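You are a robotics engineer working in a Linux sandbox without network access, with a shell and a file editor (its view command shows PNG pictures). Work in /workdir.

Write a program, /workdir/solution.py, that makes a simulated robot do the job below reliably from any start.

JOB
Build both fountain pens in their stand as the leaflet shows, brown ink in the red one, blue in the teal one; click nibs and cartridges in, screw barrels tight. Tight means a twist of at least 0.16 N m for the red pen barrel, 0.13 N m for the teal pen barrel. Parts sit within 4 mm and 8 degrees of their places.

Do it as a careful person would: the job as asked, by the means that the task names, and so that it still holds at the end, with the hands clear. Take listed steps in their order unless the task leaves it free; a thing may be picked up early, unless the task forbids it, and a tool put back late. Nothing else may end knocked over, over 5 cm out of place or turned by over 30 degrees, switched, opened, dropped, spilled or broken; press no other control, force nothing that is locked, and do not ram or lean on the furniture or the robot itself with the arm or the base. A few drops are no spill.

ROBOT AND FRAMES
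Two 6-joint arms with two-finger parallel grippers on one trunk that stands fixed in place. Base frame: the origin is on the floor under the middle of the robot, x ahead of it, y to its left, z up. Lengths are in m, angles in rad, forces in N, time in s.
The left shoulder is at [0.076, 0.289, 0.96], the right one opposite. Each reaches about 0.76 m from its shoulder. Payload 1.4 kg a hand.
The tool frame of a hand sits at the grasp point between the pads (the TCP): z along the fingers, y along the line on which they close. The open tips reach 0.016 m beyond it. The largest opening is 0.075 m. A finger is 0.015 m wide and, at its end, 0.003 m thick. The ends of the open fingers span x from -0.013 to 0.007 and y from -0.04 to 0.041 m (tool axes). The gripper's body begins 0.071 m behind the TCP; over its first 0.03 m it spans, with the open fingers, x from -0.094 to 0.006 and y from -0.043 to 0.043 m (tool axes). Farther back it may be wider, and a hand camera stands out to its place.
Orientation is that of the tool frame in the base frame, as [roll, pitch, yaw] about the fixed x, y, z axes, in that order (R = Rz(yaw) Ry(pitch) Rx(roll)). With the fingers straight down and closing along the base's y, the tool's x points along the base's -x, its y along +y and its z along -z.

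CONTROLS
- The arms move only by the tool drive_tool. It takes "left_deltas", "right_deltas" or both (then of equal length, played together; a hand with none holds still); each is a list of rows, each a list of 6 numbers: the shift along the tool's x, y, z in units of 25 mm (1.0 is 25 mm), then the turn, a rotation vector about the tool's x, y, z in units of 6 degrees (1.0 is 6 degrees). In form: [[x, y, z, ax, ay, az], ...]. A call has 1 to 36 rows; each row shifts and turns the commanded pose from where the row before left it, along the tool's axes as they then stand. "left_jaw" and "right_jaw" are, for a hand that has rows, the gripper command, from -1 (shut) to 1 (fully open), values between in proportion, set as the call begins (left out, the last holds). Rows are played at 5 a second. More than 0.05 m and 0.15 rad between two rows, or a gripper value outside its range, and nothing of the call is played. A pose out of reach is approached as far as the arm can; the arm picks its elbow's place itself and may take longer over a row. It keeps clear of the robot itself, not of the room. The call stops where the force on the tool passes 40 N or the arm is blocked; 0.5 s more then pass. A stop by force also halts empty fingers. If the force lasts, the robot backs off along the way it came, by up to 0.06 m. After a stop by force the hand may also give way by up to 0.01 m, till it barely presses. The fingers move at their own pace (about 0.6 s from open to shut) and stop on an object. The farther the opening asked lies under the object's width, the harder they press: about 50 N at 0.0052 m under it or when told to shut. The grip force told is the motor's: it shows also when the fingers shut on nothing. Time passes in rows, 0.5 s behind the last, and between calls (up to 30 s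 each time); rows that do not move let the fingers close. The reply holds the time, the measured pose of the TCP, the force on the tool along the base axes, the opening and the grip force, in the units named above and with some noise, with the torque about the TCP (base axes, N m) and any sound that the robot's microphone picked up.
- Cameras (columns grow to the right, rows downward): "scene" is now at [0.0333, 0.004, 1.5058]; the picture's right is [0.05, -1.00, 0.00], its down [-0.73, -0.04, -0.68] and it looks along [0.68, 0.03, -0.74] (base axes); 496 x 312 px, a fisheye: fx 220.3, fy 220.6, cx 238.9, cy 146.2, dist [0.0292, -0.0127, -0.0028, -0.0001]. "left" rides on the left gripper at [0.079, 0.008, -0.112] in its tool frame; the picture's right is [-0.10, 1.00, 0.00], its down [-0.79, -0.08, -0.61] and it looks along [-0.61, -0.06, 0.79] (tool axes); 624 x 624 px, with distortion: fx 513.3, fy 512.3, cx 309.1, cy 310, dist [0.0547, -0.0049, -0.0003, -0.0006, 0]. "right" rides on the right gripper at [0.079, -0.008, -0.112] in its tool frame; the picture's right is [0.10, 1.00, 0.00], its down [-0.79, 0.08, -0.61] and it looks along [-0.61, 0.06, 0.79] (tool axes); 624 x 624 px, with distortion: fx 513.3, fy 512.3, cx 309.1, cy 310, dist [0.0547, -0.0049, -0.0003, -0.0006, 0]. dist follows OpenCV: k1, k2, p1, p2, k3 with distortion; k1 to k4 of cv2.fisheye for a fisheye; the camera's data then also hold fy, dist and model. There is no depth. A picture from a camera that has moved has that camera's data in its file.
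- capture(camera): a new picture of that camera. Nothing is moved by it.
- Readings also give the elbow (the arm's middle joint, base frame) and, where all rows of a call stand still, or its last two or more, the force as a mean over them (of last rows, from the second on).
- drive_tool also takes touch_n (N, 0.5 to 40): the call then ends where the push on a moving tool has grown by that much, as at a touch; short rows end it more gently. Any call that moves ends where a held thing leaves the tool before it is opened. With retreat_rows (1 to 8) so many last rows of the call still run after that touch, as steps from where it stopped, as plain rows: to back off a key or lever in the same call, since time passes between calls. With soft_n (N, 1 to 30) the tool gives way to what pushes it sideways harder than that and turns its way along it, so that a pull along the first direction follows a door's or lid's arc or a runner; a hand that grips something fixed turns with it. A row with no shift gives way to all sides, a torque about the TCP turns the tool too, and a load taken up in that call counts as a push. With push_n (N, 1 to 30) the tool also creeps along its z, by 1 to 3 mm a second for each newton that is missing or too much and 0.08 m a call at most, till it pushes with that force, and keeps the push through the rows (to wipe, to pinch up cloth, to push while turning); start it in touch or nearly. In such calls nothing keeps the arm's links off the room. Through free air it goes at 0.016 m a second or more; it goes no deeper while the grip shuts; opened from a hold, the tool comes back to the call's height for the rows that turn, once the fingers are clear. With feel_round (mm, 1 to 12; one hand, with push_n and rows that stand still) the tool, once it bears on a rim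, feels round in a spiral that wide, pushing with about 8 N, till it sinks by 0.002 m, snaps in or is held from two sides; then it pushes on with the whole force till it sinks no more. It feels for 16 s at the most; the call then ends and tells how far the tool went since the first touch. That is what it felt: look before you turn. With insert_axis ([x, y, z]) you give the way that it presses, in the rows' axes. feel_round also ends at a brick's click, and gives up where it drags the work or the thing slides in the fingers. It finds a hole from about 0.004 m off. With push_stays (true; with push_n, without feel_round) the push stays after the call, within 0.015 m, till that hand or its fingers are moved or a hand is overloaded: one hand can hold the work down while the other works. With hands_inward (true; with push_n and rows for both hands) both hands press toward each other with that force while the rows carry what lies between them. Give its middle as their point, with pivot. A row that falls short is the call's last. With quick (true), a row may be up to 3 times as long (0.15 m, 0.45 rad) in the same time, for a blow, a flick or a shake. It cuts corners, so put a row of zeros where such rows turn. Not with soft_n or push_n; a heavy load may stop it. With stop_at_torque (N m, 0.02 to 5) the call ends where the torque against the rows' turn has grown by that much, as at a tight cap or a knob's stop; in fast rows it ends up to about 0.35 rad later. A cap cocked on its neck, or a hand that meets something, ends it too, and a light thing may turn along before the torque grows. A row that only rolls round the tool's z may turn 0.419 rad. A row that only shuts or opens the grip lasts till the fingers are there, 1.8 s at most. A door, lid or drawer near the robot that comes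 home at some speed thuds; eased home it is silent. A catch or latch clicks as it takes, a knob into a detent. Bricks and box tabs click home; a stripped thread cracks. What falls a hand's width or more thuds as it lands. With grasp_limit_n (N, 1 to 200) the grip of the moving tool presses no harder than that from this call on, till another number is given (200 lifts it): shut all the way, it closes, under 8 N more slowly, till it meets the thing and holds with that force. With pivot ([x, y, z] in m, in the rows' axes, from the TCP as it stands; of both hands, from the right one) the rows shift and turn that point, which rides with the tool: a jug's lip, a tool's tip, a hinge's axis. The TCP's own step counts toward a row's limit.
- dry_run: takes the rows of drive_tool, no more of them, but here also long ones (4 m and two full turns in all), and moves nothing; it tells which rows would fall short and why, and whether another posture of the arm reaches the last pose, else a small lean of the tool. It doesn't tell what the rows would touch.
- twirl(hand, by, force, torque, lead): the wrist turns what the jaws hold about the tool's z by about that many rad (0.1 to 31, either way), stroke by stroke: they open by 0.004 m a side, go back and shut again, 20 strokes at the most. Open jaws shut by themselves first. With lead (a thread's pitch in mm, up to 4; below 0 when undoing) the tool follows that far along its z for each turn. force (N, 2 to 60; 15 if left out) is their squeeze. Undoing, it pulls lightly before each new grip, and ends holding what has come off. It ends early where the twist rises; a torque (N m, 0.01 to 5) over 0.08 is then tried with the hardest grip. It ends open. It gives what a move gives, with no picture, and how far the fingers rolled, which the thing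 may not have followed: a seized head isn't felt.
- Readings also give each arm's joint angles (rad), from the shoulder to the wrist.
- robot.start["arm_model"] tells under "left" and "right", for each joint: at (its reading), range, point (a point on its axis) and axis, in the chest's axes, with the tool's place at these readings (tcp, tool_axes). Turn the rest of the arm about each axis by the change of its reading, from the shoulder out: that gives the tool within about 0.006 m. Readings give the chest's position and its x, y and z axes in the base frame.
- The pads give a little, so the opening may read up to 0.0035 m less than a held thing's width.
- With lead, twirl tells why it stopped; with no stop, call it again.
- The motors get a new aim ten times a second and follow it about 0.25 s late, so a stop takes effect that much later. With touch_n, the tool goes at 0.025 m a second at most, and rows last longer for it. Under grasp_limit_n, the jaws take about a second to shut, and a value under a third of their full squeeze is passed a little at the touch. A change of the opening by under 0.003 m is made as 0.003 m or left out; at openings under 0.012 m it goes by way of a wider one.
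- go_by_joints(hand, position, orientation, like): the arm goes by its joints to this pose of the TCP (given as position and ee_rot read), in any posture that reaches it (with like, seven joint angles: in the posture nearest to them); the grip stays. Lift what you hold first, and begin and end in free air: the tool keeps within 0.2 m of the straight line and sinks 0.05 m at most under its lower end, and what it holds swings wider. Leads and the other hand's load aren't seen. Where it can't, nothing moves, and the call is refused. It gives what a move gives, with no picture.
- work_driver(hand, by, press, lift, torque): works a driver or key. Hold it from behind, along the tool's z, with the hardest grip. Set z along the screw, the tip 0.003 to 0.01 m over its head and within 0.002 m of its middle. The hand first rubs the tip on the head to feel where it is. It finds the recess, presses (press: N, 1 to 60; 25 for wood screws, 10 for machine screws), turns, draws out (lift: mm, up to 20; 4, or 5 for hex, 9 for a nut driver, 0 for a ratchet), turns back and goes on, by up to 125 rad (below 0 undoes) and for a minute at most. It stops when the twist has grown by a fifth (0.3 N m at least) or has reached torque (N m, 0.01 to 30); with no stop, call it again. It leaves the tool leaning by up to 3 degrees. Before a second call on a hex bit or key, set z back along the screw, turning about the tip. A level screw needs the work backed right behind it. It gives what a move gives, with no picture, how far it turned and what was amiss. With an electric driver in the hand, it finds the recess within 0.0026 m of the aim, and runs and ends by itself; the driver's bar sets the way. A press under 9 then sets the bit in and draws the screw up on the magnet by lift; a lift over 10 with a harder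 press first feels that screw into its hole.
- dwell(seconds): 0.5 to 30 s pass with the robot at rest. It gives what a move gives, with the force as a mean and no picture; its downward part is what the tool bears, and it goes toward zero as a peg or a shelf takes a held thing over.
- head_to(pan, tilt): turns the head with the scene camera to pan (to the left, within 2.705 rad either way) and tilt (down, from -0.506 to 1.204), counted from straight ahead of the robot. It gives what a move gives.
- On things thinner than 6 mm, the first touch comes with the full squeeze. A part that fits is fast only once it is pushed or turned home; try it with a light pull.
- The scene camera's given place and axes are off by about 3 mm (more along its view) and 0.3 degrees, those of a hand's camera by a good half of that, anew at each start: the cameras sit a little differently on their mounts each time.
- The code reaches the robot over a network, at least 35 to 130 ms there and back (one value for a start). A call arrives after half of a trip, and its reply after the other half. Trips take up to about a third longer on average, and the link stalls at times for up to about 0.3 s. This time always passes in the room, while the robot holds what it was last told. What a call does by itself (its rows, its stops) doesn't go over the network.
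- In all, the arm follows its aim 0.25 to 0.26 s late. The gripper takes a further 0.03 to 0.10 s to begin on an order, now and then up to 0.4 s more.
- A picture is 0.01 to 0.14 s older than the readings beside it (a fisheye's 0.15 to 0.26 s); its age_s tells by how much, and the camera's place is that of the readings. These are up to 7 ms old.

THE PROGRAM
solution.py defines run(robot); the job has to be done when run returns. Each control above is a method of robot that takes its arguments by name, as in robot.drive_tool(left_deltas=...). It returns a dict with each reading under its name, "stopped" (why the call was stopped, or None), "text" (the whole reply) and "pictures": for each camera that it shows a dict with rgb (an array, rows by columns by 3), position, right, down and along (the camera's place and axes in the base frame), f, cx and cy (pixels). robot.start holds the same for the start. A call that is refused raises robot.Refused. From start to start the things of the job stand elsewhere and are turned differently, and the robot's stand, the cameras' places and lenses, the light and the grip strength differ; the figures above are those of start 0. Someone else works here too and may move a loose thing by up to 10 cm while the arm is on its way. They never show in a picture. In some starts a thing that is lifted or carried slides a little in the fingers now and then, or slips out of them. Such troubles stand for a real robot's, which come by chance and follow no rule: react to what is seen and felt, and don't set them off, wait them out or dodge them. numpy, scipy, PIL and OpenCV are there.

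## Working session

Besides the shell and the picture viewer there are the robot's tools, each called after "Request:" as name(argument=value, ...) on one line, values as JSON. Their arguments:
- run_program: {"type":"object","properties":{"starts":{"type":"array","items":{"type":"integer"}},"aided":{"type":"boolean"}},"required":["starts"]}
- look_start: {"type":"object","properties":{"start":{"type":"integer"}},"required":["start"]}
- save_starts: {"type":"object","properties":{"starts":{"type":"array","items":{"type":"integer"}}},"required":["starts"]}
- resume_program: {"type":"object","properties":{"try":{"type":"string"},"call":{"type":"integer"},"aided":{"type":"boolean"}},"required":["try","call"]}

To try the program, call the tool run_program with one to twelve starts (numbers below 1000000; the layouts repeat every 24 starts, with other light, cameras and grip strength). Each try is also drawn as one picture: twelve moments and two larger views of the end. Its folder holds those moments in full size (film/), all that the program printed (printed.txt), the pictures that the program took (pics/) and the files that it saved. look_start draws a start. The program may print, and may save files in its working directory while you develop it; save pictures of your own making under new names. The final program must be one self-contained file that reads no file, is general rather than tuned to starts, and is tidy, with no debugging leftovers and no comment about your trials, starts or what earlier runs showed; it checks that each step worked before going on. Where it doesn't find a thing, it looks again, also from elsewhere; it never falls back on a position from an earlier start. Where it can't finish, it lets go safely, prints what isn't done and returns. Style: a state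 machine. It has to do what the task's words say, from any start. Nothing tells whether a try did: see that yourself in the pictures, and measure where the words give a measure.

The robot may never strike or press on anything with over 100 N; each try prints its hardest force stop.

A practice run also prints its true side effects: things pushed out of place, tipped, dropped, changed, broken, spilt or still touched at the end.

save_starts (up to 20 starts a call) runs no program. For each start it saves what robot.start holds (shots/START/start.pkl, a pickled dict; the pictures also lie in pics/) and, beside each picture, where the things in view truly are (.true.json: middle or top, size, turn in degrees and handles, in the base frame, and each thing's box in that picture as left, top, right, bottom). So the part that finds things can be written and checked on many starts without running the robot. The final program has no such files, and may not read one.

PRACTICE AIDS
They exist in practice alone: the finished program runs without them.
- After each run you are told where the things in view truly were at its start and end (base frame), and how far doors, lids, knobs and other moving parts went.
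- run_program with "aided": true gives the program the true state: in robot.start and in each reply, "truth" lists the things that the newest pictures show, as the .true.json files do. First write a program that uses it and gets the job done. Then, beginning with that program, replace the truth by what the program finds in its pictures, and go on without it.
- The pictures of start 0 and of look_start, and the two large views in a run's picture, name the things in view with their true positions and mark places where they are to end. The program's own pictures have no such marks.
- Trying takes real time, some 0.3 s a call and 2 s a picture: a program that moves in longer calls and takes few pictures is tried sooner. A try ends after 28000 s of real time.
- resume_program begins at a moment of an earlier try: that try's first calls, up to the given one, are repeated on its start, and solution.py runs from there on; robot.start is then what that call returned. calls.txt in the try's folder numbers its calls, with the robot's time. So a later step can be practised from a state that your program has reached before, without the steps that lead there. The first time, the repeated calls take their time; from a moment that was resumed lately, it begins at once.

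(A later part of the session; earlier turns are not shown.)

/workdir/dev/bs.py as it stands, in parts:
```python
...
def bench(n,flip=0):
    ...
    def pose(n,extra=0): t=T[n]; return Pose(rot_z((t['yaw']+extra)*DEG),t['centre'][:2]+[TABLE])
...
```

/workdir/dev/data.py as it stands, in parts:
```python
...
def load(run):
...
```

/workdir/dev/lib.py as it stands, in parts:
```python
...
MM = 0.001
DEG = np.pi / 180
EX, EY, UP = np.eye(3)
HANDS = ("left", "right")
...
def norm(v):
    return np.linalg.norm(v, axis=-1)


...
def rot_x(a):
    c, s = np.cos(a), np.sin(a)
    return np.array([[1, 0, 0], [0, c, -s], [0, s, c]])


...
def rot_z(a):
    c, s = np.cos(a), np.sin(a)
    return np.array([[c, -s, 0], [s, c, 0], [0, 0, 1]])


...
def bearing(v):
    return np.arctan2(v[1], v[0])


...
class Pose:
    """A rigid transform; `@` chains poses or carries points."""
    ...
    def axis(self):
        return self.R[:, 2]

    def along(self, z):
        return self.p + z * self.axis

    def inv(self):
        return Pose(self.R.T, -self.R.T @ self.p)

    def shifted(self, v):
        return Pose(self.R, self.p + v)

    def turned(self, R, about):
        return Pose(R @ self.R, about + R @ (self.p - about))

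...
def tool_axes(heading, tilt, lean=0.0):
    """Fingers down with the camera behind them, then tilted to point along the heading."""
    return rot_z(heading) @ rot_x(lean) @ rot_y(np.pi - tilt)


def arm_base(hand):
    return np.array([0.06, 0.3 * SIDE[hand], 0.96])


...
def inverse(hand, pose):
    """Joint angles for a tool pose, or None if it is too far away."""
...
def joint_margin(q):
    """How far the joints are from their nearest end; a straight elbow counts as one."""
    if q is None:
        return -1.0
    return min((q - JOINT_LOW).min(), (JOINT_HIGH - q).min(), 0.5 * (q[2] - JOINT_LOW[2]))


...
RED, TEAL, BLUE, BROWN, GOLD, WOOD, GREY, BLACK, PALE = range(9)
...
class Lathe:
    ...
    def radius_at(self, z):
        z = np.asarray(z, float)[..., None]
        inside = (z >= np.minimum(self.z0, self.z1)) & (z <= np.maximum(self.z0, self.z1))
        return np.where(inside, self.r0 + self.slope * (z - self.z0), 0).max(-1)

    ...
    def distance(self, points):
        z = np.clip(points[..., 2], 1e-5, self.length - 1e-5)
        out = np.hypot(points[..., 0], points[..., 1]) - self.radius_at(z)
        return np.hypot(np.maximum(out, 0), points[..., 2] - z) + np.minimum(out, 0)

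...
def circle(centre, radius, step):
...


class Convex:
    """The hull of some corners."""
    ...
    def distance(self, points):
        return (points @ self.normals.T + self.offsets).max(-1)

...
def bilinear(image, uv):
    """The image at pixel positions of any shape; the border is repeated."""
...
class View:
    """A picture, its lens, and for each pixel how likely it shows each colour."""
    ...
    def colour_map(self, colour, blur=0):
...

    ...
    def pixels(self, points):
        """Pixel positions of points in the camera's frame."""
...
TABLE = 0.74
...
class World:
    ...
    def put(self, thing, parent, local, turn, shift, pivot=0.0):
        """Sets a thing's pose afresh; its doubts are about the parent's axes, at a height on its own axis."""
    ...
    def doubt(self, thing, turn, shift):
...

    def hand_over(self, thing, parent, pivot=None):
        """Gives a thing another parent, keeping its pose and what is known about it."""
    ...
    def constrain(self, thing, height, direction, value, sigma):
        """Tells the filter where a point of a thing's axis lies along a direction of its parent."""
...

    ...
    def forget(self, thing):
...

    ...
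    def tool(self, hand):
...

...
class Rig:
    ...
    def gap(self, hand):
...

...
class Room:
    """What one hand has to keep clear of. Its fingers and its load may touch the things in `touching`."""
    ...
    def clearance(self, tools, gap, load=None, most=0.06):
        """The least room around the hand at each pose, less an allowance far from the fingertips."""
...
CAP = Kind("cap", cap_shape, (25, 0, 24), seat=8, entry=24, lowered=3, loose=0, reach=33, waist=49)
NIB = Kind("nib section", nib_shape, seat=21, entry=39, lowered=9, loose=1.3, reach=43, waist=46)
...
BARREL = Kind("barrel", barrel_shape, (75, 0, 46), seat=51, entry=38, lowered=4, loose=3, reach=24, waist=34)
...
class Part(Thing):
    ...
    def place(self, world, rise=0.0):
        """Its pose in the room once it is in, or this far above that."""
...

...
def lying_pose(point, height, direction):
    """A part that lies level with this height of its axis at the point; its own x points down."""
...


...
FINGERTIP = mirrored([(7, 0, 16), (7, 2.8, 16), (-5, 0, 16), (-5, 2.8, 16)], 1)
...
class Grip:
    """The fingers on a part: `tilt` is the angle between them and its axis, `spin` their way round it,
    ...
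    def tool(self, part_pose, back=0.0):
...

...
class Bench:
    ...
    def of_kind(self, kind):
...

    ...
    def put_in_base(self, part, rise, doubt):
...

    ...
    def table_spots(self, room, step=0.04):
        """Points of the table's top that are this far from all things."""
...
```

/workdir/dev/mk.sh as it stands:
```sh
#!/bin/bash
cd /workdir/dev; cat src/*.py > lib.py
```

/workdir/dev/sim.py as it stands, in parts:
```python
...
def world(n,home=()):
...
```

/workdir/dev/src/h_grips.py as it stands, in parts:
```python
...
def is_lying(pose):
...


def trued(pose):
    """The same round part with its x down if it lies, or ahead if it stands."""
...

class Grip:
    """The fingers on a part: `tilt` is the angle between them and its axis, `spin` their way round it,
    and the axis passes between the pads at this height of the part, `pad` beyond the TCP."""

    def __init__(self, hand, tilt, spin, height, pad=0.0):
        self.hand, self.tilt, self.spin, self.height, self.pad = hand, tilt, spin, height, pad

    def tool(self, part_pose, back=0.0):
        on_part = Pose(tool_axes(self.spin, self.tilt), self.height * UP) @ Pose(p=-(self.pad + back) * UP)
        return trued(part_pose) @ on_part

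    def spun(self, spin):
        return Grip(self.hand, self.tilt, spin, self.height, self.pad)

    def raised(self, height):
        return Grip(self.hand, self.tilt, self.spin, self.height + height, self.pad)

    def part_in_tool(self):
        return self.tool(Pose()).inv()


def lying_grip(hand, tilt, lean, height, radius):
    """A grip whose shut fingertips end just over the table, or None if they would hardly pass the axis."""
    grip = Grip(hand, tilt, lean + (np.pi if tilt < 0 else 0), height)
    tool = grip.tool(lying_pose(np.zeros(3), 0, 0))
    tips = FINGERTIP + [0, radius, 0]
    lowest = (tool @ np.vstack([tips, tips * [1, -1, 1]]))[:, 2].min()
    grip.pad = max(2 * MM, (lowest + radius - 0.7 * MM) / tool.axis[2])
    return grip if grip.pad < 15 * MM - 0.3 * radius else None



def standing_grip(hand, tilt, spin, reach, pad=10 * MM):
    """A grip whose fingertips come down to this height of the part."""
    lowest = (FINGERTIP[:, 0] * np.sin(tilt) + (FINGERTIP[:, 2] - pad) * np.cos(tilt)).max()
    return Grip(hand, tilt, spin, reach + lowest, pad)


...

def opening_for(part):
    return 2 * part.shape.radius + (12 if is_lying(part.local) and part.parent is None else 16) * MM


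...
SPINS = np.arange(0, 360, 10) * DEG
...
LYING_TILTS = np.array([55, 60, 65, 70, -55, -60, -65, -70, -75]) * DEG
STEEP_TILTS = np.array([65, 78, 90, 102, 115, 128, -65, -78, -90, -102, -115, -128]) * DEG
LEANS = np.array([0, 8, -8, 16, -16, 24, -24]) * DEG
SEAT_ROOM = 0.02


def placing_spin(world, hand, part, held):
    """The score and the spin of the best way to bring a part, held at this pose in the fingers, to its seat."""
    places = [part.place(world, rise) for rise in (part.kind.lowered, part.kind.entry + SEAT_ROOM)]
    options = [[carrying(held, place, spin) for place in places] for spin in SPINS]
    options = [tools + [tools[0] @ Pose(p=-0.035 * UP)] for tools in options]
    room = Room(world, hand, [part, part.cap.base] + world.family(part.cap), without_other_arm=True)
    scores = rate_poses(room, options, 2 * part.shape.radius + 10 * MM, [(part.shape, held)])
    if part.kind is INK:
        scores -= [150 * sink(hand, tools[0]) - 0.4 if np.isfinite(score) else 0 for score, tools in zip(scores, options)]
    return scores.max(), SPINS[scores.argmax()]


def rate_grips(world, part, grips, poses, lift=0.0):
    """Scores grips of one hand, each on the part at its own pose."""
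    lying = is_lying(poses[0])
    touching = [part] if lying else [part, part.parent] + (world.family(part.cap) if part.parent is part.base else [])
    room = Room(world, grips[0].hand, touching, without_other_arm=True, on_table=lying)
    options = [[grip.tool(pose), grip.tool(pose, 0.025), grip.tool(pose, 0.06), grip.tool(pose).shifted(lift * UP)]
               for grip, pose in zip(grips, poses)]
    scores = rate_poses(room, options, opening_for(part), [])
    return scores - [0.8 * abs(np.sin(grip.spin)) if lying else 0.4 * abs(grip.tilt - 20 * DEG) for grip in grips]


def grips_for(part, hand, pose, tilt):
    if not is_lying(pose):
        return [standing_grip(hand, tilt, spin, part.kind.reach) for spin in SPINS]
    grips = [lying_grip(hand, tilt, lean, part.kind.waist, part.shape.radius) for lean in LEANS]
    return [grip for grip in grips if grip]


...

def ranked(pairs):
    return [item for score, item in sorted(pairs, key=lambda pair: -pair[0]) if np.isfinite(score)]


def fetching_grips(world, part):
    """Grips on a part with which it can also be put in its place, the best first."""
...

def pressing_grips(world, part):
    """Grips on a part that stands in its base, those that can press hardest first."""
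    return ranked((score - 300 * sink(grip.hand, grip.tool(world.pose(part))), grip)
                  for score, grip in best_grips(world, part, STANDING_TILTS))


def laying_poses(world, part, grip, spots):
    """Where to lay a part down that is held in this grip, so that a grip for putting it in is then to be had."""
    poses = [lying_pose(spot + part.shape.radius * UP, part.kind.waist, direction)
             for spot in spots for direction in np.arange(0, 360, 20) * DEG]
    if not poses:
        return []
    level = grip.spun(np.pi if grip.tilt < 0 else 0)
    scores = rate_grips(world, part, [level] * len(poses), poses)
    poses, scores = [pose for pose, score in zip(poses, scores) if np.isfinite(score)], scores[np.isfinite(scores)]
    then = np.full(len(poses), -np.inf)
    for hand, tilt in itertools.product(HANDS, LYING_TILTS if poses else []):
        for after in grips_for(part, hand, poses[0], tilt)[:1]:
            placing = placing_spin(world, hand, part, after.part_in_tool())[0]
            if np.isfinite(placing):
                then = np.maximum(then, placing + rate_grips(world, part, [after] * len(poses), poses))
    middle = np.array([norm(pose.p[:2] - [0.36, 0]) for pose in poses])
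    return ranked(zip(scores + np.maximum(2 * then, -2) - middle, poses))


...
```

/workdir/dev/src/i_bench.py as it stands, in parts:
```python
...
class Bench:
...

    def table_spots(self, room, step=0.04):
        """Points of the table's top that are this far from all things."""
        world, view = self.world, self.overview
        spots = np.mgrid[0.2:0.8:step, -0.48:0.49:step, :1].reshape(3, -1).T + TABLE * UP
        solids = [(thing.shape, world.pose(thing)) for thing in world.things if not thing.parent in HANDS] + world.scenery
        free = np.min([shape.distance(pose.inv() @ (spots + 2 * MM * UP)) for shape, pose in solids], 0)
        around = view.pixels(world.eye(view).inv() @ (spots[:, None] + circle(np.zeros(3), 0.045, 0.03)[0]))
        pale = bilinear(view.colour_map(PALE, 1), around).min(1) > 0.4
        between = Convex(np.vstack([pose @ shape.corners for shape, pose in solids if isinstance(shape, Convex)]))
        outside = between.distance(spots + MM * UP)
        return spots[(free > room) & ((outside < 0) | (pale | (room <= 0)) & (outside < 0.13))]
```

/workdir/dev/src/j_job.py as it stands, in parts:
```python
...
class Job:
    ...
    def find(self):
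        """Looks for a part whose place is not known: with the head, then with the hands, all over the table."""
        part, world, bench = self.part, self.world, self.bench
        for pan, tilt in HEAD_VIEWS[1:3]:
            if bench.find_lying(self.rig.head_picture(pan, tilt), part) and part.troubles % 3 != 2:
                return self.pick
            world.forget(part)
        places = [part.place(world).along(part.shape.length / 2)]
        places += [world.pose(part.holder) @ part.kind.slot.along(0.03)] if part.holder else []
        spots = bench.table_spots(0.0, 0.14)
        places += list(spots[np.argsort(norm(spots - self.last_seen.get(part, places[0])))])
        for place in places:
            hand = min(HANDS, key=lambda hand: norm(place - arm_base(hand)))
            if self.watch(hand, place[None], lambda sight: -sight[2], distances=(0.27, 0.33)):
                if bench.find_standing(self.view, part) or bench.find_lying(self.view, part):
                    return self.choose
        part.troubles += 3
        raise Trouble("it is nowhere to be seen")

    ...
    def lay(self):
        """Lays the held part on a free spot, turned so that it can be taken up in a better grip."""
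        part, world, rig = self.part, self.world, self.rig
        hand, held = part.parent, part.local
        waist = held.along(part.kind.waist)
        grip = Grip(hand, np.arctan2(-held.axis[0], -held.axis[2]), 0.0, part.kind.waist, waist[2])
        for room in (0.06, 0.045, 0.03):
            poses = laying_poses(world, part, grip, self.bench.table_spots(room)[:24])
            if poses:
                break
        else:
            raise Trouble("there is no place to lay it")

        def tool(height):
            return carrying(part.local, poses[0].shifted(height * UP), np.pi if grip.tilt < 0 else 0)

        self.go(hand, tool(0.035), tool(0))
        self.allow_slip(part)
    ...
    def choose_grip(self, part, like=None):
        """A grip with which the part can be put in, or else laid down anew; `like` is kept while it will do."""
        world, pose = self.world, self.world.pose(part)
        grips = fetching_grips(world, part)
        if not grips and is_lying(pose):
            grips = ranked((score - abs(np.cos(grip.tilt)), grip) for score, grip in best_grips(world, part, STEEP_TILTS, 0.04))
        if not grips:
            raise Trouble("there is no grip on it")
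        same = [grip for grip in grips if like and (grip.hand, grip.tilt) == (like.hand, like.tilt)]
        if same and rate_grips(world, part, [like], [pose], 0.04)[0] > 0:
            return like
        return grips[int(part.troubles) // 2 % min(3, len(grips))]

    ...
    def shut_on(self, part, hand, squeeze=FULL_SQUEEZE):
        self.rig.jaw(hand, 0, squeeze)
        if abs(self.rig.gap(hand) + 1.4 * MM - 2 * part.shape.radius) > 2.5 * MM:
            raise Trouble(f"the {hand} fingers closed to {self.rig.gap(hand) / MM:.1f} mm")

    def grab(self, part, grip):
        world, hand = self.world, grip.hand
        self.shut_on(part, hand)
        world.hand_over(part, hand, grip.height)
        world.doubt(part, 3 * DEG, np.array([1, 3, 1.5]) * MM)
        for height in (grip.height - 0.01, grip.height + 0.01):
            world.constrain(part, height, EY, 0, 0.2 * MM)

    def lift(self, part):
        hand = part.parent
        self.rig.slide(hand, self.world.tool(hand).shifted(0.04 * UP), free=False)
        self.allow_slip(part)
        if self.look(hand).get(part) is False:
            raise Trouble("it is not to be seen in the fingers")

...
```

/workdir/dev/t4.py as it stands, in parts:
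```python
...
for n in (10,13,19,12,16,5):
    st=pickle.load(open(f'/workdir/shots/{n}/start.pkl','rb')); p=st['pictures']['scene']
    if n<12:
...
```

```bash
cd /workdir/dev; cat > t5.py <<'E'
from bs import *
import sys,time
def lg(hand,tilt,lean,height,radius):
    grip=Grip(hand,tilt,lean+(np.pi if tilt<0 else 0),height); tool=grip.tool(lying_pose(np.zeros(3),0,0))
    tips=FINGERTIP+[0,radius,0]; lowest=(tool@np.vstack([tips,tips*[1,-1,1]]))[:,2].min()
    grip.pad=max(2*MM,(lowest+7.8*MM-.7*MM)/tool.axis[2]); return grip
for n,c,flip in ((13,0,0),(13,0,1),(16,0,0),(16,0,1)):
  for drop in ('','barrel','holder') if n==13 else ('',):
    w,b,T=bench(n,flip)
    for p in b.of_kind(CAP): b.put_in_base(p,0,0)
    if drop=='barrel': w.forget(b.of_kind(BARREL)[1])
    if drop=='holder': b.holders[1].local=b.holders[1].local.shifted([-.035,0,0])
    p=b.of_kind(NIB)[c]; P=w.pose(p); res=[]; hand='right'
    room=Room(w,hand,[p],True,True); cand=[]
    for skew,lean,tilt,height in itertools.product(range(-45,46,15),range(-24,25,8),[s*t for s in(1,-1) for t in range(45,136,7)],(32,46,57)):
        g=lg(hand,tilt*DEG,lean*DEG,height*MM,7.8*MM if height==46 else 5.3*MM); Q=P.turned(rot_z(skew*DEG),P.along(height*MM)); tools=[g.tool(Q),g.tool(Q,.025),g.tool(Q).shifted(.02*UP)]
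        jm=min(joint_margin(inverse(hand,t)) for t in tools)
        if jm>.07 and g.pad<13.5*MM: cand.append((skew,lean,tilt,height,g.pad,jm,tools))
    cl=room.clearance([t for c_ in cand for t in c_[-1]],26*MM,[],.03).reshape(len(cand),-1).min(1)
    res=[c_[:6]+(k,) for c_,k in zip(cand,cl)]
    print(n,c,flip,drop,P.along(.046)[:2],round(bearing(P.axis)/DEG),len(res),w.pose(b.holders[1]).p)
    for sk in(0,15,30,45):
        o='   skew %2d:'%sk
        for h in (32,46,57):
            rr=[x for x in res if abs(x[0])==sk and x[3]==h]
            if rr: x=max(rr,key=lambda x:min(x[6]/.01,x[5]/.15)); o+='  h%d sk%3d le%3d t%4d jm%2d cl%3d'%(h,x[0],x[1],x[2],x[5]/DEG,x[6]/MM)
        print(o)
E
export OMP_NUM_THREADS=1; python3 t5.py
```

```text
13 0 0  [ 0.637 -0.194] 83 319 [ 0.523 -0.216  0.74 ]
   skew  0:  h32 sk  0 le -8 t-122 jm 8 cl -9  h46 sk  0 le -8 t-122 jm 9 cl -8  h57 sk  0 le-24 t  87 jm14 cl -9
   skew 15:  h32 sk 15 le-16 t -94 jm15 cl-10  h46 sk 15 le-16 t  80 jm 7 cl -7  h57 sk-15 le-24 t  94 jm12 cl -7
   skew 30:  h32 sk 30 le-16 t -87 jm11 cl-11  h46 sk 30 le-16 t  73 jm18 cl-10  h57 sk-30 le-24 t 101 jm13 cl -4
   skew 45:  h32 sk 45 le-24 t -94 jm 5 cl-12  h46 sk 45 le  0 t  66 jm 4 cl -8  h57 sk-45 le-16 t 108 jm 8 cl -6
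13 0 0 barrel [ 0.637 -0.194] 83 319 [ 0.523 -0.216  0.74 ]
   skew  0:  h32 sk  0 le -8 t-122 jm 8 cl -9  h46 sk  0 le -8 t-115 jm 9 cl -8  h57 sk  0 le-24 t  87 jm14 cl -9
   skew 15:  h32 sk 15 le-16 t -94 jm15 cl-10  h46 sk 15 le-16 t  80 jm 7 cl -7  h57 sk-15 le-24 t  94 jm12 cl -7
   skew 30:  h32 sk-30 le-16 t 101 jm 4 cl-11  h46 sk 30 le-16 t  80 jm18 cl -9  h57 sk-30 le-24 t 101 jm13 cl -4
   skew 45:  h32 sk-45 le  8 t 122 jm15 cl-10  h46 sk-45 le  0 t 115 jm 8 cl -7  h57 sk-45 le-16 t 108 jm 8 cl -2
13 0 0 holder [ 0.637 -0.194] 83 319 [ 0.488 -0.216  0.74 ]
   skew  0:  h32 sk  0 le -8 t-115 jm 9 cl  4  h46 sk  0 le -8 t-101 jm 4 cl  2  h57 sk  0 le -8 t 122 jm 6 cl  2
   skew 15:  h32 sk 15 le-16 t-108 jm 8 cl  4  h46 sk-15 le  0 t 129 jm11 cl  2  h57 sk-15 le-16 t 101 jm 7 cl  4
   skew 30:  h32 sk-30 le  0 t 122 jm15 cl  3  h46 sk 30 le-24 t -94 jm19 cl -1  h57 sk 30 le-24 t-101 jm12 cl  1
   skew 45:  h32 sk 45 le-16 t -80 jm12 cl  0  h46 sk 45 le -8 t  87 jm 4 cl -3  h57 sk-45 le  0 t 115 jm 5 cl  2
13 0 1  [ 0.633 -0.224] -97 398 [ 0.523 -0.216  0.74 ]
   skew  0:  h32 sk  0 le  8 t  59 jm 9 cl -9  h46 sk  0 le  8 t  52 jm 5 cl -7  h57 sk  0 le 16 t  59 jm20 cl -4
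   skew 15:  h32 sk-15 le  0 t  73 jm 4 cl-10  h46 sk-15 le  0 t  73 jm 6 cl -6  h57 sk 15 le 24 t  80 jm25 cl -3
   skew 30:  h32 sk 30 le 16 t  94 jm12 cl-12  h46 sk 30 le 16 t  87 jm 5 cl -9  h57 sk 30 le 24 t  94 jm24 cl -1
   skew 45:  h32 sk 45 le 24 t  87 jm 8 cl-12  h46 sk 45 le 24 t  87 jm 9 cl -4  h57 sk 45 le 24 t  94 jm19 cl  0
13 0 1 barrel [ 0.633 -0.224] -97 398 [ 0.523 -0.216  0.74 ]
   skew  0:  h32 sk  0 le  8 t  59 jm 9 cl -9  h46 sk  0 le  8 t  52 jm 5 cl -7  h57 sk  0 le 16 t  59 jm20 cl -4
   skew 15:  h32 sk-15 le  0 t  73 jm 4 cl-10  h46 sk-15 le  0 t  73 jm 6 cl -6  h57 sk 15 le 24 t  80 jm25 cl -3
   skew 30:  h32 sk 30 le 16 t  94 jm12 cl-12  h46 sk-30 le  0 t -52 jm22 cl -9  h57 sk 30 le 24 t  94 jm24 cl -1
   skew 45:  h32 sk-45 le -8 t -59 jm13 cl-10  h46 sk 45 le 24 t  87 jm 9 cl -4  h57 sk 45 le 24 t  94 jm19 cl  0
13 0 1 holder [ 0.633 -0.224] -97 398 [ 0.488 -0.216  0.74 ]
   skew  0:  h32 sk  0 le  8 t  66 jm 9 cl  4  h46 sk  0 le  8 t  66 jm 9 cl  7  h57 sk  0 le  8 t  66 jm 9 cl  8
   skew 15:  h32 sk 15 le 16 t  80 jm13 cl  3  h46 sk-15 le  0 t -45 jm16 cl  7  h57 sk-15 le  0 t -45 jm16 cl 13
   skew 30:  h32 sk-30 le  0 t -59 jm14 cl  3  h46 sk-30 le  0 t -59 jm15 cl  1  h57 sk-30 le  0 t -45 jm27 cl  5
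   skew 45:  h32 sk-45 le -8 t -59 jm13 cl  0  h46 sk-45 le  0 t -59 jm21 cl  1  h57 sk-45 le  0 t -66 jm11 cl  4
16 0 0  [ 0.655 -0.157] -19 109 [ 0.398 -0.12   0.74 ]
   skew  0:  h32 sk  0 le  8 t 115 jm10 cl -6  h46 sk  0 le  0 t 122 jm 5 cl-12  h57 sk  0 le  8 t 122 jm12 cl -2
   skew 15:  h32 sk-15 le 24 t 101 jm12 cl 12  h46 sk 15 le  0 t 122 jm13 cl -6  h57 sk 15 le  8 t 122 jm14 cl  6
   skew 30:  h32 sk-30 le 24 t  94 jm11 cl 14  h46 sk 30 le  0 t 129 jm24 cl -5  h57 sk 30 le  8 t 122 jm11 cl 11
   skew 45:  h32 sk-45 le 24 t  87 jm14 cl 17  h46 sk-45 le 24 t  94 jm14 cl 17  h57 sk-45 le 24 t 101 jm14 cl 15
16 0 1  [ 0.627 -0.147] 161 216 [ 0.398 -0.12   0.74 ]
   skew  0:  h32 sk  0 le -8 t -66 jm 8 cl -5  h46 sk  0 le  0 t -52 jm24 cl-16  h57 sk  0 le-24 t -80 jm11 cl  8
   skew 15:  h32 sk-15 le-24 t -80 jm11 cl 13  h46 sk-15 le -8 t -66 jm13 cl -3  h57 sk-15 le-24 t -87 jm10 cl 11
   skew 30:  h32 sk-30 le-24 t -87 jm11 cl 13  h46 sk-30 le-24 t -94 jm 7 cl 16  h57 sk-30 le-24 t -94 jm13 cl  7
   skew 45:  h32 sk-45 le-24 t -87 jm19 cl 17  h46 sk-45 le-24 t -94 jm19 cl 17  h57 sk-45 le-24 t-101 jm18 cl 16
```

```bash
cd /workdir/dev; python3 - <<'E'
p='src/h_grips.py'; s=open(p).read()
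s=s.replace('''    and the axis passes between the pads at this height of the part, `pad` beyond the TCP."""

    def __init__(self, hand, tilt, spin, height, pad=0.0):
        self.hand, self.tilt, self.spin, self.height, self.pad = hand, tilt, spin, height, pad

    def tool(self, part_pose, back=0.0):
        on_part = Pose(tool_axes(self.spin, self.tilt), self.height * UP) @ Pose(p=-(self.pad + back) * UP)
        return trued(part_pose) @ on_part
''','''    and the axis passes between the pads at this height of the part, `pad` beyond the TCP.
    A lying part may be taken askew; it then swings into line as the fingers shut."""

    def __init__(self, hand, tilt, spin, height, pad=0.0, skew=0.0):
        self.hand, self.tilt, self.spin, self.height, self.pad, self.skew = hand, tilt, spin, height, pad, skew
        self.on_part = Pose(rot_x(-skew) @ tool_axes(spin, tilt), height * UP) @ Pose(p=-pad * UP)

    def tool(self, part_pose, back=0.0):
        tool = trued(part_pose) @ self.on_part
        return Pose(tool.R, tool.along(-back))
''')
a=s.index("def lying_grip"); b=s.index("def standing_grip")
s=s[:a]+'''def lying_grip(hand, shape, tilt, lean, height, skew=0.0):
    """A grip whose shut fingertips end just over the table, or None if they would hardly pass the axis."""
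    spin = lean + (np.pi if tilt < 0 else 0)
    tool = Grip(hand, tilt, spin, height).tool(lying_pose(np.zeros(3), 0, 0))
    tips = FINGERTIP + [0, shape.radius, 0]
    lowest = (tool @ np.vstack([tips, tips * [1, -1, 1]]))[:, 2].min()
    pad = max(2 * MM, (lowest + shape.radius - 0.7 * MM) / tool.axis[2])
    return Grip(hand, tilt, spin, height, pad, skew) if pad < 15.5 * MM - 0.3 * shape.radius else None


'''+s[b:]
s=s.replace('''def opening_for(part):
    return 2 * part.shape.radius + (12 if is_lying(part.local) and part.parent is None else 16) * MM
''','''def opening_for(part):
    return 2 * part.shape.radius + (13 if part.parent is None else 16) * MM
''')
s=s.replace("SEAT_ROOM = 0.02\n","SKEWS = np.array([0, 15, -15, 30, -30]) * DEG\nSEAT_ROOM = 0.02\n")
s=s.replace('''    places = [part.place(world, rise) for rise in (part.kind.lowered''','''    if (held.inv() @ (12 * MM * UP))[2] < part.kind.reach - 7 * MM:
        return -np.inf, 0.0
    places = [part.place(world, rise) for rise in (part.kind.lowered''')
s=s.replace('''    return scores - [0.8 * abs(np.sin(grip.spin)) if lying else 0.4 * abs(grip.tilt - 20 * DEG) for grip in grips]
''','''    return scores - [0.8 * abs(np.sin(grip.spin)) + abs(grip.skew) + 20 * abs(grip.height - part.kind.waist) if lying
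                     else 0.4 * abs(grip.tilt - 20 * DEG) for grip in grips]
''')
a=s.index("def grips_for"); b=s.index("def ranked")
s=s[:a]+'''def grips_for(part, hand, pose, tilt, awkward=False):
    if not is_lying(pose):
        return [standing_grip(hand, tilt, spin, part.kind.reach) for spin in SPINS]
    heights = [part.kind.waist] + awkward * [0.55 * part.shape.length, 0.9 * part.shape.length]
    grips = [lying_grip(hand, part.shape, tilt, *way) for way in itertools.product(LEANS, heights, SKEWS if awkward else [0])]
    return [grip for grip in grips if grip]


def best_grips(world, part, tilts, lift=0.0, awkward=False):
    """For each hand and tilt that will do, the score and the best grip on the part where it is."""
    pose, found = world.pose(part), []
    for hand, tilt in itertools.product(HANDS, tilts):
        grips = grips_for(part, hand, pose, tilt, awkward) if norm(pose.p - arm_base(hand)) < 0.8 else []
        if grips:
            scores = rate_grips(world, part, grips, [pose] * len(grips), lift)
            found.append((scores.max(), grips[scores.argmax()]))
    return [(score, grip) for score, grip in found if np.isfinite(score)]


'''+s[b:]
s=s.replace('''def pressing_grips(''','''def moving_grips(world, part):
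    """Grips on a lying part that will do to lay it down elsewhere, the best first."""
    found = best_grips(world, part, STEEP_TILTS, 0.04)
    if not any(score > 0.4 for score, grip in found):
        found = best_grips(world, part, STEEP_TILTS, 0.04, awkward=True)
    return ranked((score - 0.5 * abs(np.cos(grip.tilt)), grip) for score, grip in found)


def pressing_grips(''')
s=s.replace("STEEP_TILTS = np.array([65, 78, 90, 102, 115, 128, -65, -78, -90, -102, -115, -128]) * DEG","STEEP_TILTS = np.outer([1, -1], np.arange(50, 131, 10)).ravel() * DEG")
s=s.replace('''def laying_poses(world, part, grip, spots):
    """Where to lay a part down that is held in this grip, so that a grip for putting it in is then to be had."""
''','''def grip_on(part):
    """The grip in which a held part is, as it would be if the part lay level on the table."""
    held = part.local
    height = -held.p[0] / held.axis[0] if abs(held.axis[0]) > 0.2 else part.kind.waist
    tilt = np.arctan2(-held.axis[0], -held.axis[2])
    return Grip(part.parent, tilt, np.pi if tilt < 0 else 0, height, held.along(height)[2])


def laying_poses(world, part, spots):
    """Where to lay a held part down, so that a grip for putting it in is then to be had."""
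''')
s=s.replace('''    level = grip.spun(np.pi if grip.tilt < 0 else 0)
    scores = rate_grips(world, part, [level] * len(poses), poses)''','''    scores = rate_grips(world, part, [grip_on(part)] * len(poses), poses)''')
open(p,'w').write(s)

p='src/j_job.py'; s=open(p).read()
s=s.replace('''        hand, held = part.parent, part.local
        waist = held.along(part.kind.waist)
        grip = Grip(hand, np.arctan2(-held.axis[0], -held.axis[2]), 0.0, part.kind.waist, waist[2])
''','''        hand = part.parent
''').replace("laying_poses(world, part, grip, self","laying_poses(world, part, self").replace("np.pi if grip.tilt < 0 else 0)\n\n        self.go","grip_on(part).spin)\n\n        self.go")
s=s.replace('''            grips = ranked((score - abs(np.cos(grip.tilt)), grip) for score, grip in best_grips(world, part, STEEP_TILTS, 0.04))
''','''            grips = moving_grips(world, part)
''')
s=s.replace("if same and rate_grips(world, part, [like], [pose], 0.04)[0] > 0:","if same and np.isfinite(rate_grips(world, part, [like], [pose], 0.04)[0]):")
s=s.replace('''        if abs(self.rig.gap(hand) + 1.4 * MM - 2 * part.shape.radius) > 2.5 * MM:
''','''        width = (self.rig.gap(hand) + 1.4 * MM) / (2 * part.shape.radius)
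        if not (0.55 < width < 1.4 if part.parent is None else abs(width - 1) * part.shape.radius < 1.2 * MM):
''')
s=s.replace('''        self.shut_on(part, hand)
        world.hand_over(part, hand, grip.height)
''','''        self.shut_on(part, hand)
        part.local = part.local.turned(rot_z(grip.skew), part.local.along(grip.height))
        world.hand_over(part, hand, grip.height)
''').replace('''            world.constrain(part, height, EY, 0, 0.2 * MM)
''','''            world.constrain(part, height, EY, 0, 0.2 * MM)
        world.doubt(part, 0.3 * grip.skew, 0.005 * grip.skew)
''')
open(p,'w').write(s)
E
./mk.sh; cat > t.py <<'E'
from bs import *
import time,sys,d16
def gs(g): return '%s t%d l%d h%d s%d'%(g.hand[0],round(g.tilt/DEG),(round(g.spin/DEG)+90)%180-90,round(g.height/MM),round(g.skew/DEG))
class V: pass
for n in range(24):
  for flip in(0,1):
    w,b,T=bench(n,flip)
    for p in b.of_kind(CAP): b.put_in_base(p,0,0)
    st=pickle.load(open(f'/workdir/shots/{n}/start.pkl','rb')); pic=st['pictures']['scene']
    if n<12:
        s=[s for s in d16.get(n)[1] if s['cam']=='scene' and '000_' not in s['pic']['file']][-2]; pic=dict(s['pic']); pic['rgb']=cv2.imread(pic['file'])[:,:,::-1]
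    b.overview=View('scene',pic)
    for p in b.of_kind(NIB)[:2-flip]:
        if p.local is None or fetching_grips(w,p): continue
        t=time.time(); G=moving_grips(w,p); o='%2d %s%d '%(n,p.name[0],flip); P=p.local
        if G:
            g=G[0]; o+=gs(g)+' (%d) %.2f %.1fs'%(len(G),rate_grips(w,p,[g],[P],.04)[0],time.time()-t)
            Q=P.turned(rot_z(g.skew),P.along(g.height)); w.put(p,g.hand,g.tool(P).inv()@Q,0,0); t=time.time()
            assert abs(p.local.axis[1])<1e-6
            for room in(.06,.045,.03):
                sp=b.table_spots(room); L=laying_poses(w,p,sp[:24])
                if L: break
            o+=' | room %.3f spots %d poses %d %.1fs'%(room,len(sp),len(L),time.time()-t)
            if L:
                w.put(p,None,L[0],0,0); F=fetching_grips(w,p); o+=' at %s %d -> %s'%(L[0].along(.046)[:2],bearing(L[0].axis)/DEG,gs(F[0]) if F else 'NONE')
            w.put(p,None,P,0,0)
        else: o+='NONE'
        print(o); sys.stdout.flush()
E
export OMP_NUM_THREADS=1; timeout 570 python3 t.py
```

```text
 0 r0 r t-90 l0 h46 s0 (13) 1.07 0.1s | room 0.060 spots 43 poses 62 0.9s at [0.4  0.08] 140 -> l t-55 l0 h46 s0
 1 r0 r t110 l8 h46 s0 (2) 0.96 0.1s | room 0.060 spots 33 poses 77 0.9s at [ 0.44 -0.24] -80 -> r t65 l0 h46 s0
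 1 r1 r t-70 l0 h46 s0 (3) 1.06 0.0s | room 0.060 spots 33 poses 76 1.0s at [ 0.44 -0.04] 140 -> r t65 l0 h46 s0
 2 r0 l t90 l0 h46 s0 (16) 1.07 0.2s | room 0.060 spots 43 poses 134 1.6s at [0.32 0.04] 59 -> l t65 l0 h46 s0
 3 r0 r t110 l0 h46 s0 (5) 1.07 0.1s | room 0.060 spots 44 poses 124 2.1s at [0.28 0.  ] 140 -> r t65 l0 h46 s0
 4 r0 l t-90 l0 h46 s0 (5) 1.07 0.1s | room 0.060 spots 42 poses 37 0.7s at [0.52 0.4 ] 119 -> l t65 l0 h46 s0
 4 r1 l t-90 l0 h46 s0 (7) 1.07 0.1s | room 0.060 spots 42 poses 37 0.8s at [0.52 0.4 ] 119 -> l t65 l0 h46 s0
 5 r0 l t-90 l-16 h46 s0 (3) 0.83 0.1s | room 0.060 spots 44 poses 138 1.8s at [0.4  0.04] 59 -> l t65 l0 h46 s0
 5 t0 l t-80 l-16 h46 s-15 (11) 0.57 1.0s | room 0.060 spots 45 poses 164 3.3s at [0.4  0.04] 59 -> l t65 l0 h46 s0
 5 r1 l t100 l16 h46 s0 (4) 0.85 0.1s | room 0.060 spots 44 poses 164 1.7s at [0.4  0.04] 59 -> l t65 l0 h46 s0
 6 t0 l t90 l0 h46 s0 (8) 1.06 0.1s | room 0.060 spots 38 poses 59 1.2s at [0.36 0.12] -140 -> l t-55 l0 h46 s0
 6 r1 r t90 l0 h46 s0 (11) 1.07 0.1s | room 0.060 spots 41 poses 95 1.4s at [0.36 0.12] 160 -> r t65 l0 h46 s0
 8 r0 r t90 l0 h46 s0 (5) 1.07 0.1s | room 0.060 spots 34 poses 50 1.0s at [ 0.4  -0.08] 140 -> l t-55 l0 h46 s0
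 8 r1 r t-90 l0 h46 s0 (5) 1.03 0.1s | room 0.060 spots 34 poses 50 1.0s at [ 0.4  -0.08] 180 -> l t-55 l0 h46 s0
 9 t0 l t130 l0 h46 s0 (5) 1.05 0.1s | room 0.060 spots 35 poses 46 0.9s at [ 0.52 -0.04] -100 -> r t-65 l-8 h46 s0
 9 r1 l t100 l0 h46 s0 (12) 1.06 0.1s | room 0.060 spots 40 poses 123 2.0s at [0.36 0.16] -120 -> r t-55 l0 h46 s0
10 r0 r t-90 l-16 h34 s15 (2) -0.13 0.5s | room 0.060 spots 38 poses 64 1.1s at [0.4 0. ] -140 -> l t65 l0 h46 s0
10 t0 l t-90 l0 h46 s0 (12) 1.07 0.2s | room 0.060 spots 37 poses 93 1.3s at [0.4  0.04] 140 -> r t65 l0 h46 s0
10 r1 r t-50 l0 h46 s0 (1) 0.44 0.1s | room 0.060 spots 38 poses 77 1.2s at [0.4 0. ] 140 -> r t65 l0 h46 s0
no holder L
11 t0 l t-90 l16 h46 s0 (6) 0.84 0.1s | room 0.060 spots 23 poses 48 0.9s at [0.36 0.08] 160 -> r t65 l0 h46 s0
no holder L
11 r1 l t90 l0 h46 s0 (10) 1.07 0.1s | room 0.060 spots 29 poses 104 1.5s at [0.4  0.08] 40 -> l t65 l0 h46 s0
12 r0 r t100 l16 h34 s-15 (3) 0.19 1.2s | room 0.060 spots 18 poses 45 1.3s at [0.28 0.04] 140 -> r t65 l0 h46 s0
12 r1 r t-80 l-16 h46 s-15 (5) 0.58 1.3s | room 0.060 spots 18 poses 46 1.3s at [0.28 0.  ] 160 -> r t65 l0 h46 s0
13 r0 NONE
13 t0 l t100 l16 h46 s0 (6) 0.85 0.1s | room 0.060 spots 24 poses 84 1.1s at [0.52 0.32] 100 -> l t65 l0 h46 s0
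13 r1 NONE
14 r0 r t90 l0 h46 s0 (14) 1.07 0.2s | room 0.060 spots 17 poses 131 2.5s at [0.32 0.  ] 140 -> l t-55 l0 h46 s0
16 r0 NONE
16 r1 r t-90 l-24 h46 s-30 (2) -0.22 1.1s | room 0.060 spots 22 poses 9 0.8s at [0.32 0.12] 160 -> l t-55 l0 h46 s0
19 r0 r t80 l16 h46 s0 (4) 0.85 0.1s | room 0.030 spots 44 poses 0 0.3s
19 t0 l t-90 l16 h46 s0 (6) 0.85 0.1s | room 0.060 spots 28 poses 73 1.4s at [0.4 0.2] 160 -> l t-55 l0 h46 s0
19 r1 r t-100 l-16 h34 s0 (6) 0.14 1.1s | room 0.030 spots 44 poses 0 0.3s
20 t0 l t120 l0 h46 s0 (12) 1.07 0.1s | room 0.060 spots 22 poses 85 1.3s at [0.44 0.12] -100 -> r t-65 l0 h46 s0
23 r0 r t-90 l0 h46 s15 (11) -0.04 1.7s | room 0.060 spots 21 poses 1 0.6s at [0.44 0.08] -19 -> NONE
```

```bash
cd /workdir/dev; python3 - <<'E'
p='src/h_grips.py'; s=open(p).read()
s=s.replace('''    tips = FINGERTIP + [0, shape.radius, 0]
''','''    radius = shape.radius_at(np.array([height]))[0]
    tips = FINGERTIP + [0, radius, 0]
''').replace("if pad < 15.5 * MM - 0.3 * shape.radius else None","if pad < 15.5 * MM - 0.3 * radius else None")
s=s.replace('''    middle = np.array([norm(pose.p[:2] - [0.36, 0]) for pose in poses])
    return ranked(zip(scores + np.maximum(2 * then, -2) - middle, poses))''','''    return ranked(zip(scores + np.maximum(2 * then, -2) - [norm(pose.p - HANDY_SPOT) for pose in poses], poses))''')
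s=s.replace("SEAT_ROOM = 0.02\n","SEAT_ROOM = 0.02\nHANDY_SPOT = np.array([0.36, 0, TABLE])\n")
open(p,'w').write(s)
p='src/i_bench.py'; s=open(p).read()
a=s.index("    def table_spots")
s=s[:a]+'''    def footprint(self):
        """The corners of the big things; what lies between them is surely table."""
        solids = [(thing.shape, self.world.pose(thing)) for thing in [self.stand] + self.holders] + self.world.scenery
        return np.vstack([pose @ shape.corners for shape, pose in solids])

    def search_spots(self):
        spots = table_grid(0.14)
        return spots[Convex(self.footprint()).distance(spots + MM * UP) < 0.13]

    def free_spots(self, room):
        """Points of the table that are this far from all things: between them or, where the head sees table, before them."""
        world, view, corners, spots = self.world, self.overview, self.footprint(), table_grid(0.035)
        solids = [(thing.shape, world.pose(thing)) for thing in world.things if thing.parent not in HANDS] + world.scenery
        free = np.min([shape.distance(pose.inv() @ (spots + 2 * MM * UP)) for shape, pose in solids], 0) > room
        around = view.pixels(view.given.inv() @ (spots[:, None] + circle(np.zeros(3), 0.05, 0.03)[0]))
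        pale = bilinear(view.colour_map(PALE, 1), around).min(1) > 0.4
        between, before = (Convex(np.vstack([corners, corners - ahead * EX])).distance(spots + MM * UP) < 0 for ahead in (0, 0.13))
        spots = spots[free & (between | before & pale)]
        return spots[np.argsort(norm(spots - HANDY_SPOT))[:30]]


def table_grid(step):
    return np.mgrid[0.2:0.8:step, -0.49:0.5:step, :1].reshape(3, -1).T + TABLE * UP
'''
open(p,'w').write(s)
p='src/j_job.py'; s=open(p).read()
s=s.replace("bench.table_spots(0.0, 0.14)","bench.search_spots()").replace("self.bench.table_spots(room)[:24]","self.bench.free_spots(room)")
open(p,'w').write(s)
s=open('t.py').read().replace("sp=b.table_spots(room); L=laying_poses(w,p,sp[:24])","sp=b.free_spots(room); L=laying_poses(w,p,sp)")
s=s.replace("    b.overview=View('scene',pic)","    b.overview=View('scene',pic)\n    if n>=12: b.overview.likely[PALE]=0")
open('t.py','w').write(s)
E
./mk.sh; export OMP_NUM_THREADS=1; timeout 570 python3 t.py | cut -c1-130
```

```text
 0 r0 r t-90 l0 h46 s0 (13) 1.07 0.2s | room 0.060 spots 7 poses 24 0.7s at [0.375 0.07 ] 160 -> r t65 l0 h46 s0
 1 r0 r t110 l8 h46 s0 (2) 0.96 0.1s | room 0.045 spots 5 poses 21 0.6s at [ 0.445 -0.035] 140 -> r t65 l-8 h46 s0
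 1 r1 r t-70 l0 h46 s0 (3) 1.06 0.1s | room 0.045 spots 5 poses 21 0.7s at [ 0.445 -0.035] -160 -> l t60 l0 h46 s0
 2 r0 l t90 l0 h46 s0 (16) 1.07 0.2s | room 0.060 spots 5 poses 57 1.1s at [0.34 0.07] -140 -> l t65 l0 h46 s0
 3 r0 r t110 l0 h46 s0 (5) 1.07 0.1s | room 0.060 spots 8 poses 78 2.1s at [0.305 0.   ] 140 -> l t-55 l0 h46 s0
 4 r0 l t-90 l0 h46 s0 (5) 1.07 0.1s | room 0.060 spots 6 poses 19 0.6s at [0.515 0.14 ] -160 -> l t-55 l0 h46 s0
 4 r1 l t-90 l0 h46 s0 (7) 1.07 0.1s | room 0.060 spots 6 poses 19 0.6s at [0.515 0.14 ] -160 -> l t-55 l0 h46 s0
 5 r0 l t-90 l-16 h46 s0 (3) 0.83 0.1s | room 0.060 spots 12 poses 110 1.8s at [0.41  0.035] 40 -> l t70 l0 h46 s0
 5 t0 l t-80 l-16 h46 s-15 (16) 0.57 1.6s | room 0.060 spots 13 poses 135 3.4s at [0.41  0.035] 59 -> l t65 l0 h46 s0
 5 r1 l t100 l16 h46 s0 (4) 0.85 0.1s | room 0.060 spots 12 poses 131 1.7s at [0.41  0.035] 59 -> l t65 l0 h46 s0
 6 t0 l t90 l0 h46 s0 (8) 1.06 0.1s | room 0.045 spots 11 poses 50 1.4s at [0.34  0.105] -140 -> l t-60 l0 h46 s0
 6 r1 r t90 l0 h46 s0 (11) 1.07 0.1s | room 0.060 spots 6 poses 63 1.0s at [ 0.34  -0.105] 140 -> r t65 l0 h46 s0
 8 r0 r t90 l0 h46 s0 (5) 1.07 0.1s | room 0.060 spots 2 poses 16 0.7s at [0.34 0.  ] 140 -> r t65 l0 h46 s0
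 8 r1 r t-90 l0 h46 s0 (5) 1.03 0.1s | room 0.060 spots 2 poses 16 0.7s at [0.34 0.  ] 160 -> r t65 l0 h46 s0
 9 t0 l t130 l0 h46 s0 (5) 1.05 0.1s | room 0.060 spots 2 poses 5 0.5s at [ 0.48  -0.035] -59 -> r t-65 l0 h46 s0
 9 r1 l t100 l0 h46 s0 (12) 1.06 0.1s | room 0.060 spots 7 poses 57 1.4s at [0.34 0.14] -120 -> l t65 l0 h46 s0
10 r0 r t-90 l-16 h34 s15 (4) -0.18 0.7s | room 0.060 spots 5 poses 45 1.0s at [ 0.375 -0.035] -140 -> l t65 l0 h46 s0
10 t0 l t-90 l0 h46 s0 (12) 1.07 0.2s | room 0.060 spots 11 poses 114 1.5s at [ 0.375 -0.035] -140 -> l t65 l0 h46 s0
10 r1 r t-50 l0 h46 s0 (1) 0.44 0.1s | room 0.060 spots 5 poses 29 0.9s at [ 0.375 -0.035] -140 -> l t65 l0 h46 s0
no holder L
11 t0 l t-90 l16 h46 s0 (6) 0.84 0.1s | room 0.060 spots 12 poses 69 1.0s at [0.375 0.07 ] 160 -> r t65 l0 h46 s0
no holder L
11 r1 l t90 l0 h46 s0 (10) 1.07 0.1s | room 0.060 spots 19 poses 131 1.7s at [0.375 0.07 ] 40 -> l t65 l0 h46 s0
12 r0 r t100 l24 h56 s-15 (5) 0.27 1.4s | room 0.060 spots 3 poses 35 1.0s at [0.305 0.   ] 140 -> r t65 l0 h46 s0
12 r1 r t-80 l-16 h46 s-15 (5) 0.58 1.5s | room 0.060 spots 3 poses 35 1.0s at [0.305 0.   ] 160 -> r t65 l0 h46 s0
13 r0 NONE
13 t0 l t100 l16 h46 s0 (6) 0.85 0.1s | room 0.060 spots 10 poses 66 0.9s at [0.445 0.07 ] -140 -> l t70 l0 h46 s0
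13 r1 NONE
14 r0 r t90 l0 h46 s0 (14) 1.07 0.2s | room 0.060 spots 13 poses 139 2.5s at [0.305 0.   ] 160 -> l t-55 l0 h46 s0
16 r0 r t110 l16 h34 s0 (3) -0.08 1.2s | room 0.060 spots 7 poses 30 1.0s at [0.34  0.175] 100 -> l t-65 l0 h46 s0
16 r1 r t-80 l-24 h56 s0 (3) 0.13 1.3s | room 0.060 spots 7 poses 9 0.7s at [0.34 0.14] 180 -> l t-55 l0 h46 s0
19 r0 r t80 l16 h46 s0 (4) 0.85 0.1s | room 0.030 spots 30 poses 6 0.8s at [0.375 0.035] 160 -> r t-55 l0 h46 s0
19 t0 l t-90 l16 h46 s0 (6) 0.85 0.1s | room 0.060 spots 7 poses 38 0.9s at [0.445 0.21 ] 180 -> l t-55 l0 h46 s0
19 r1 r t-110 l-16 h34 s0 (8) 0.24 1.4s | room 0.030 spots 30 poses 5 0.8s at [0.375 0.035] -40 -> r t-65 l8 h46 s0
20 t0 l t120 l0 h46 s0 (12) 1.07 0.1s | room 0.045 spots 8 poses 56 1.2s at [ 0.34 -0.14] -80 -> r t-65 l0 h46 s0
23 r0 r t-90 l0 h46 s15 (11) -0.04 2.1s | room 0.045 spots 10 poses 36 0.9s at [0.305 0.07 ] 180 -> l t-55 l0 h46 s0
```

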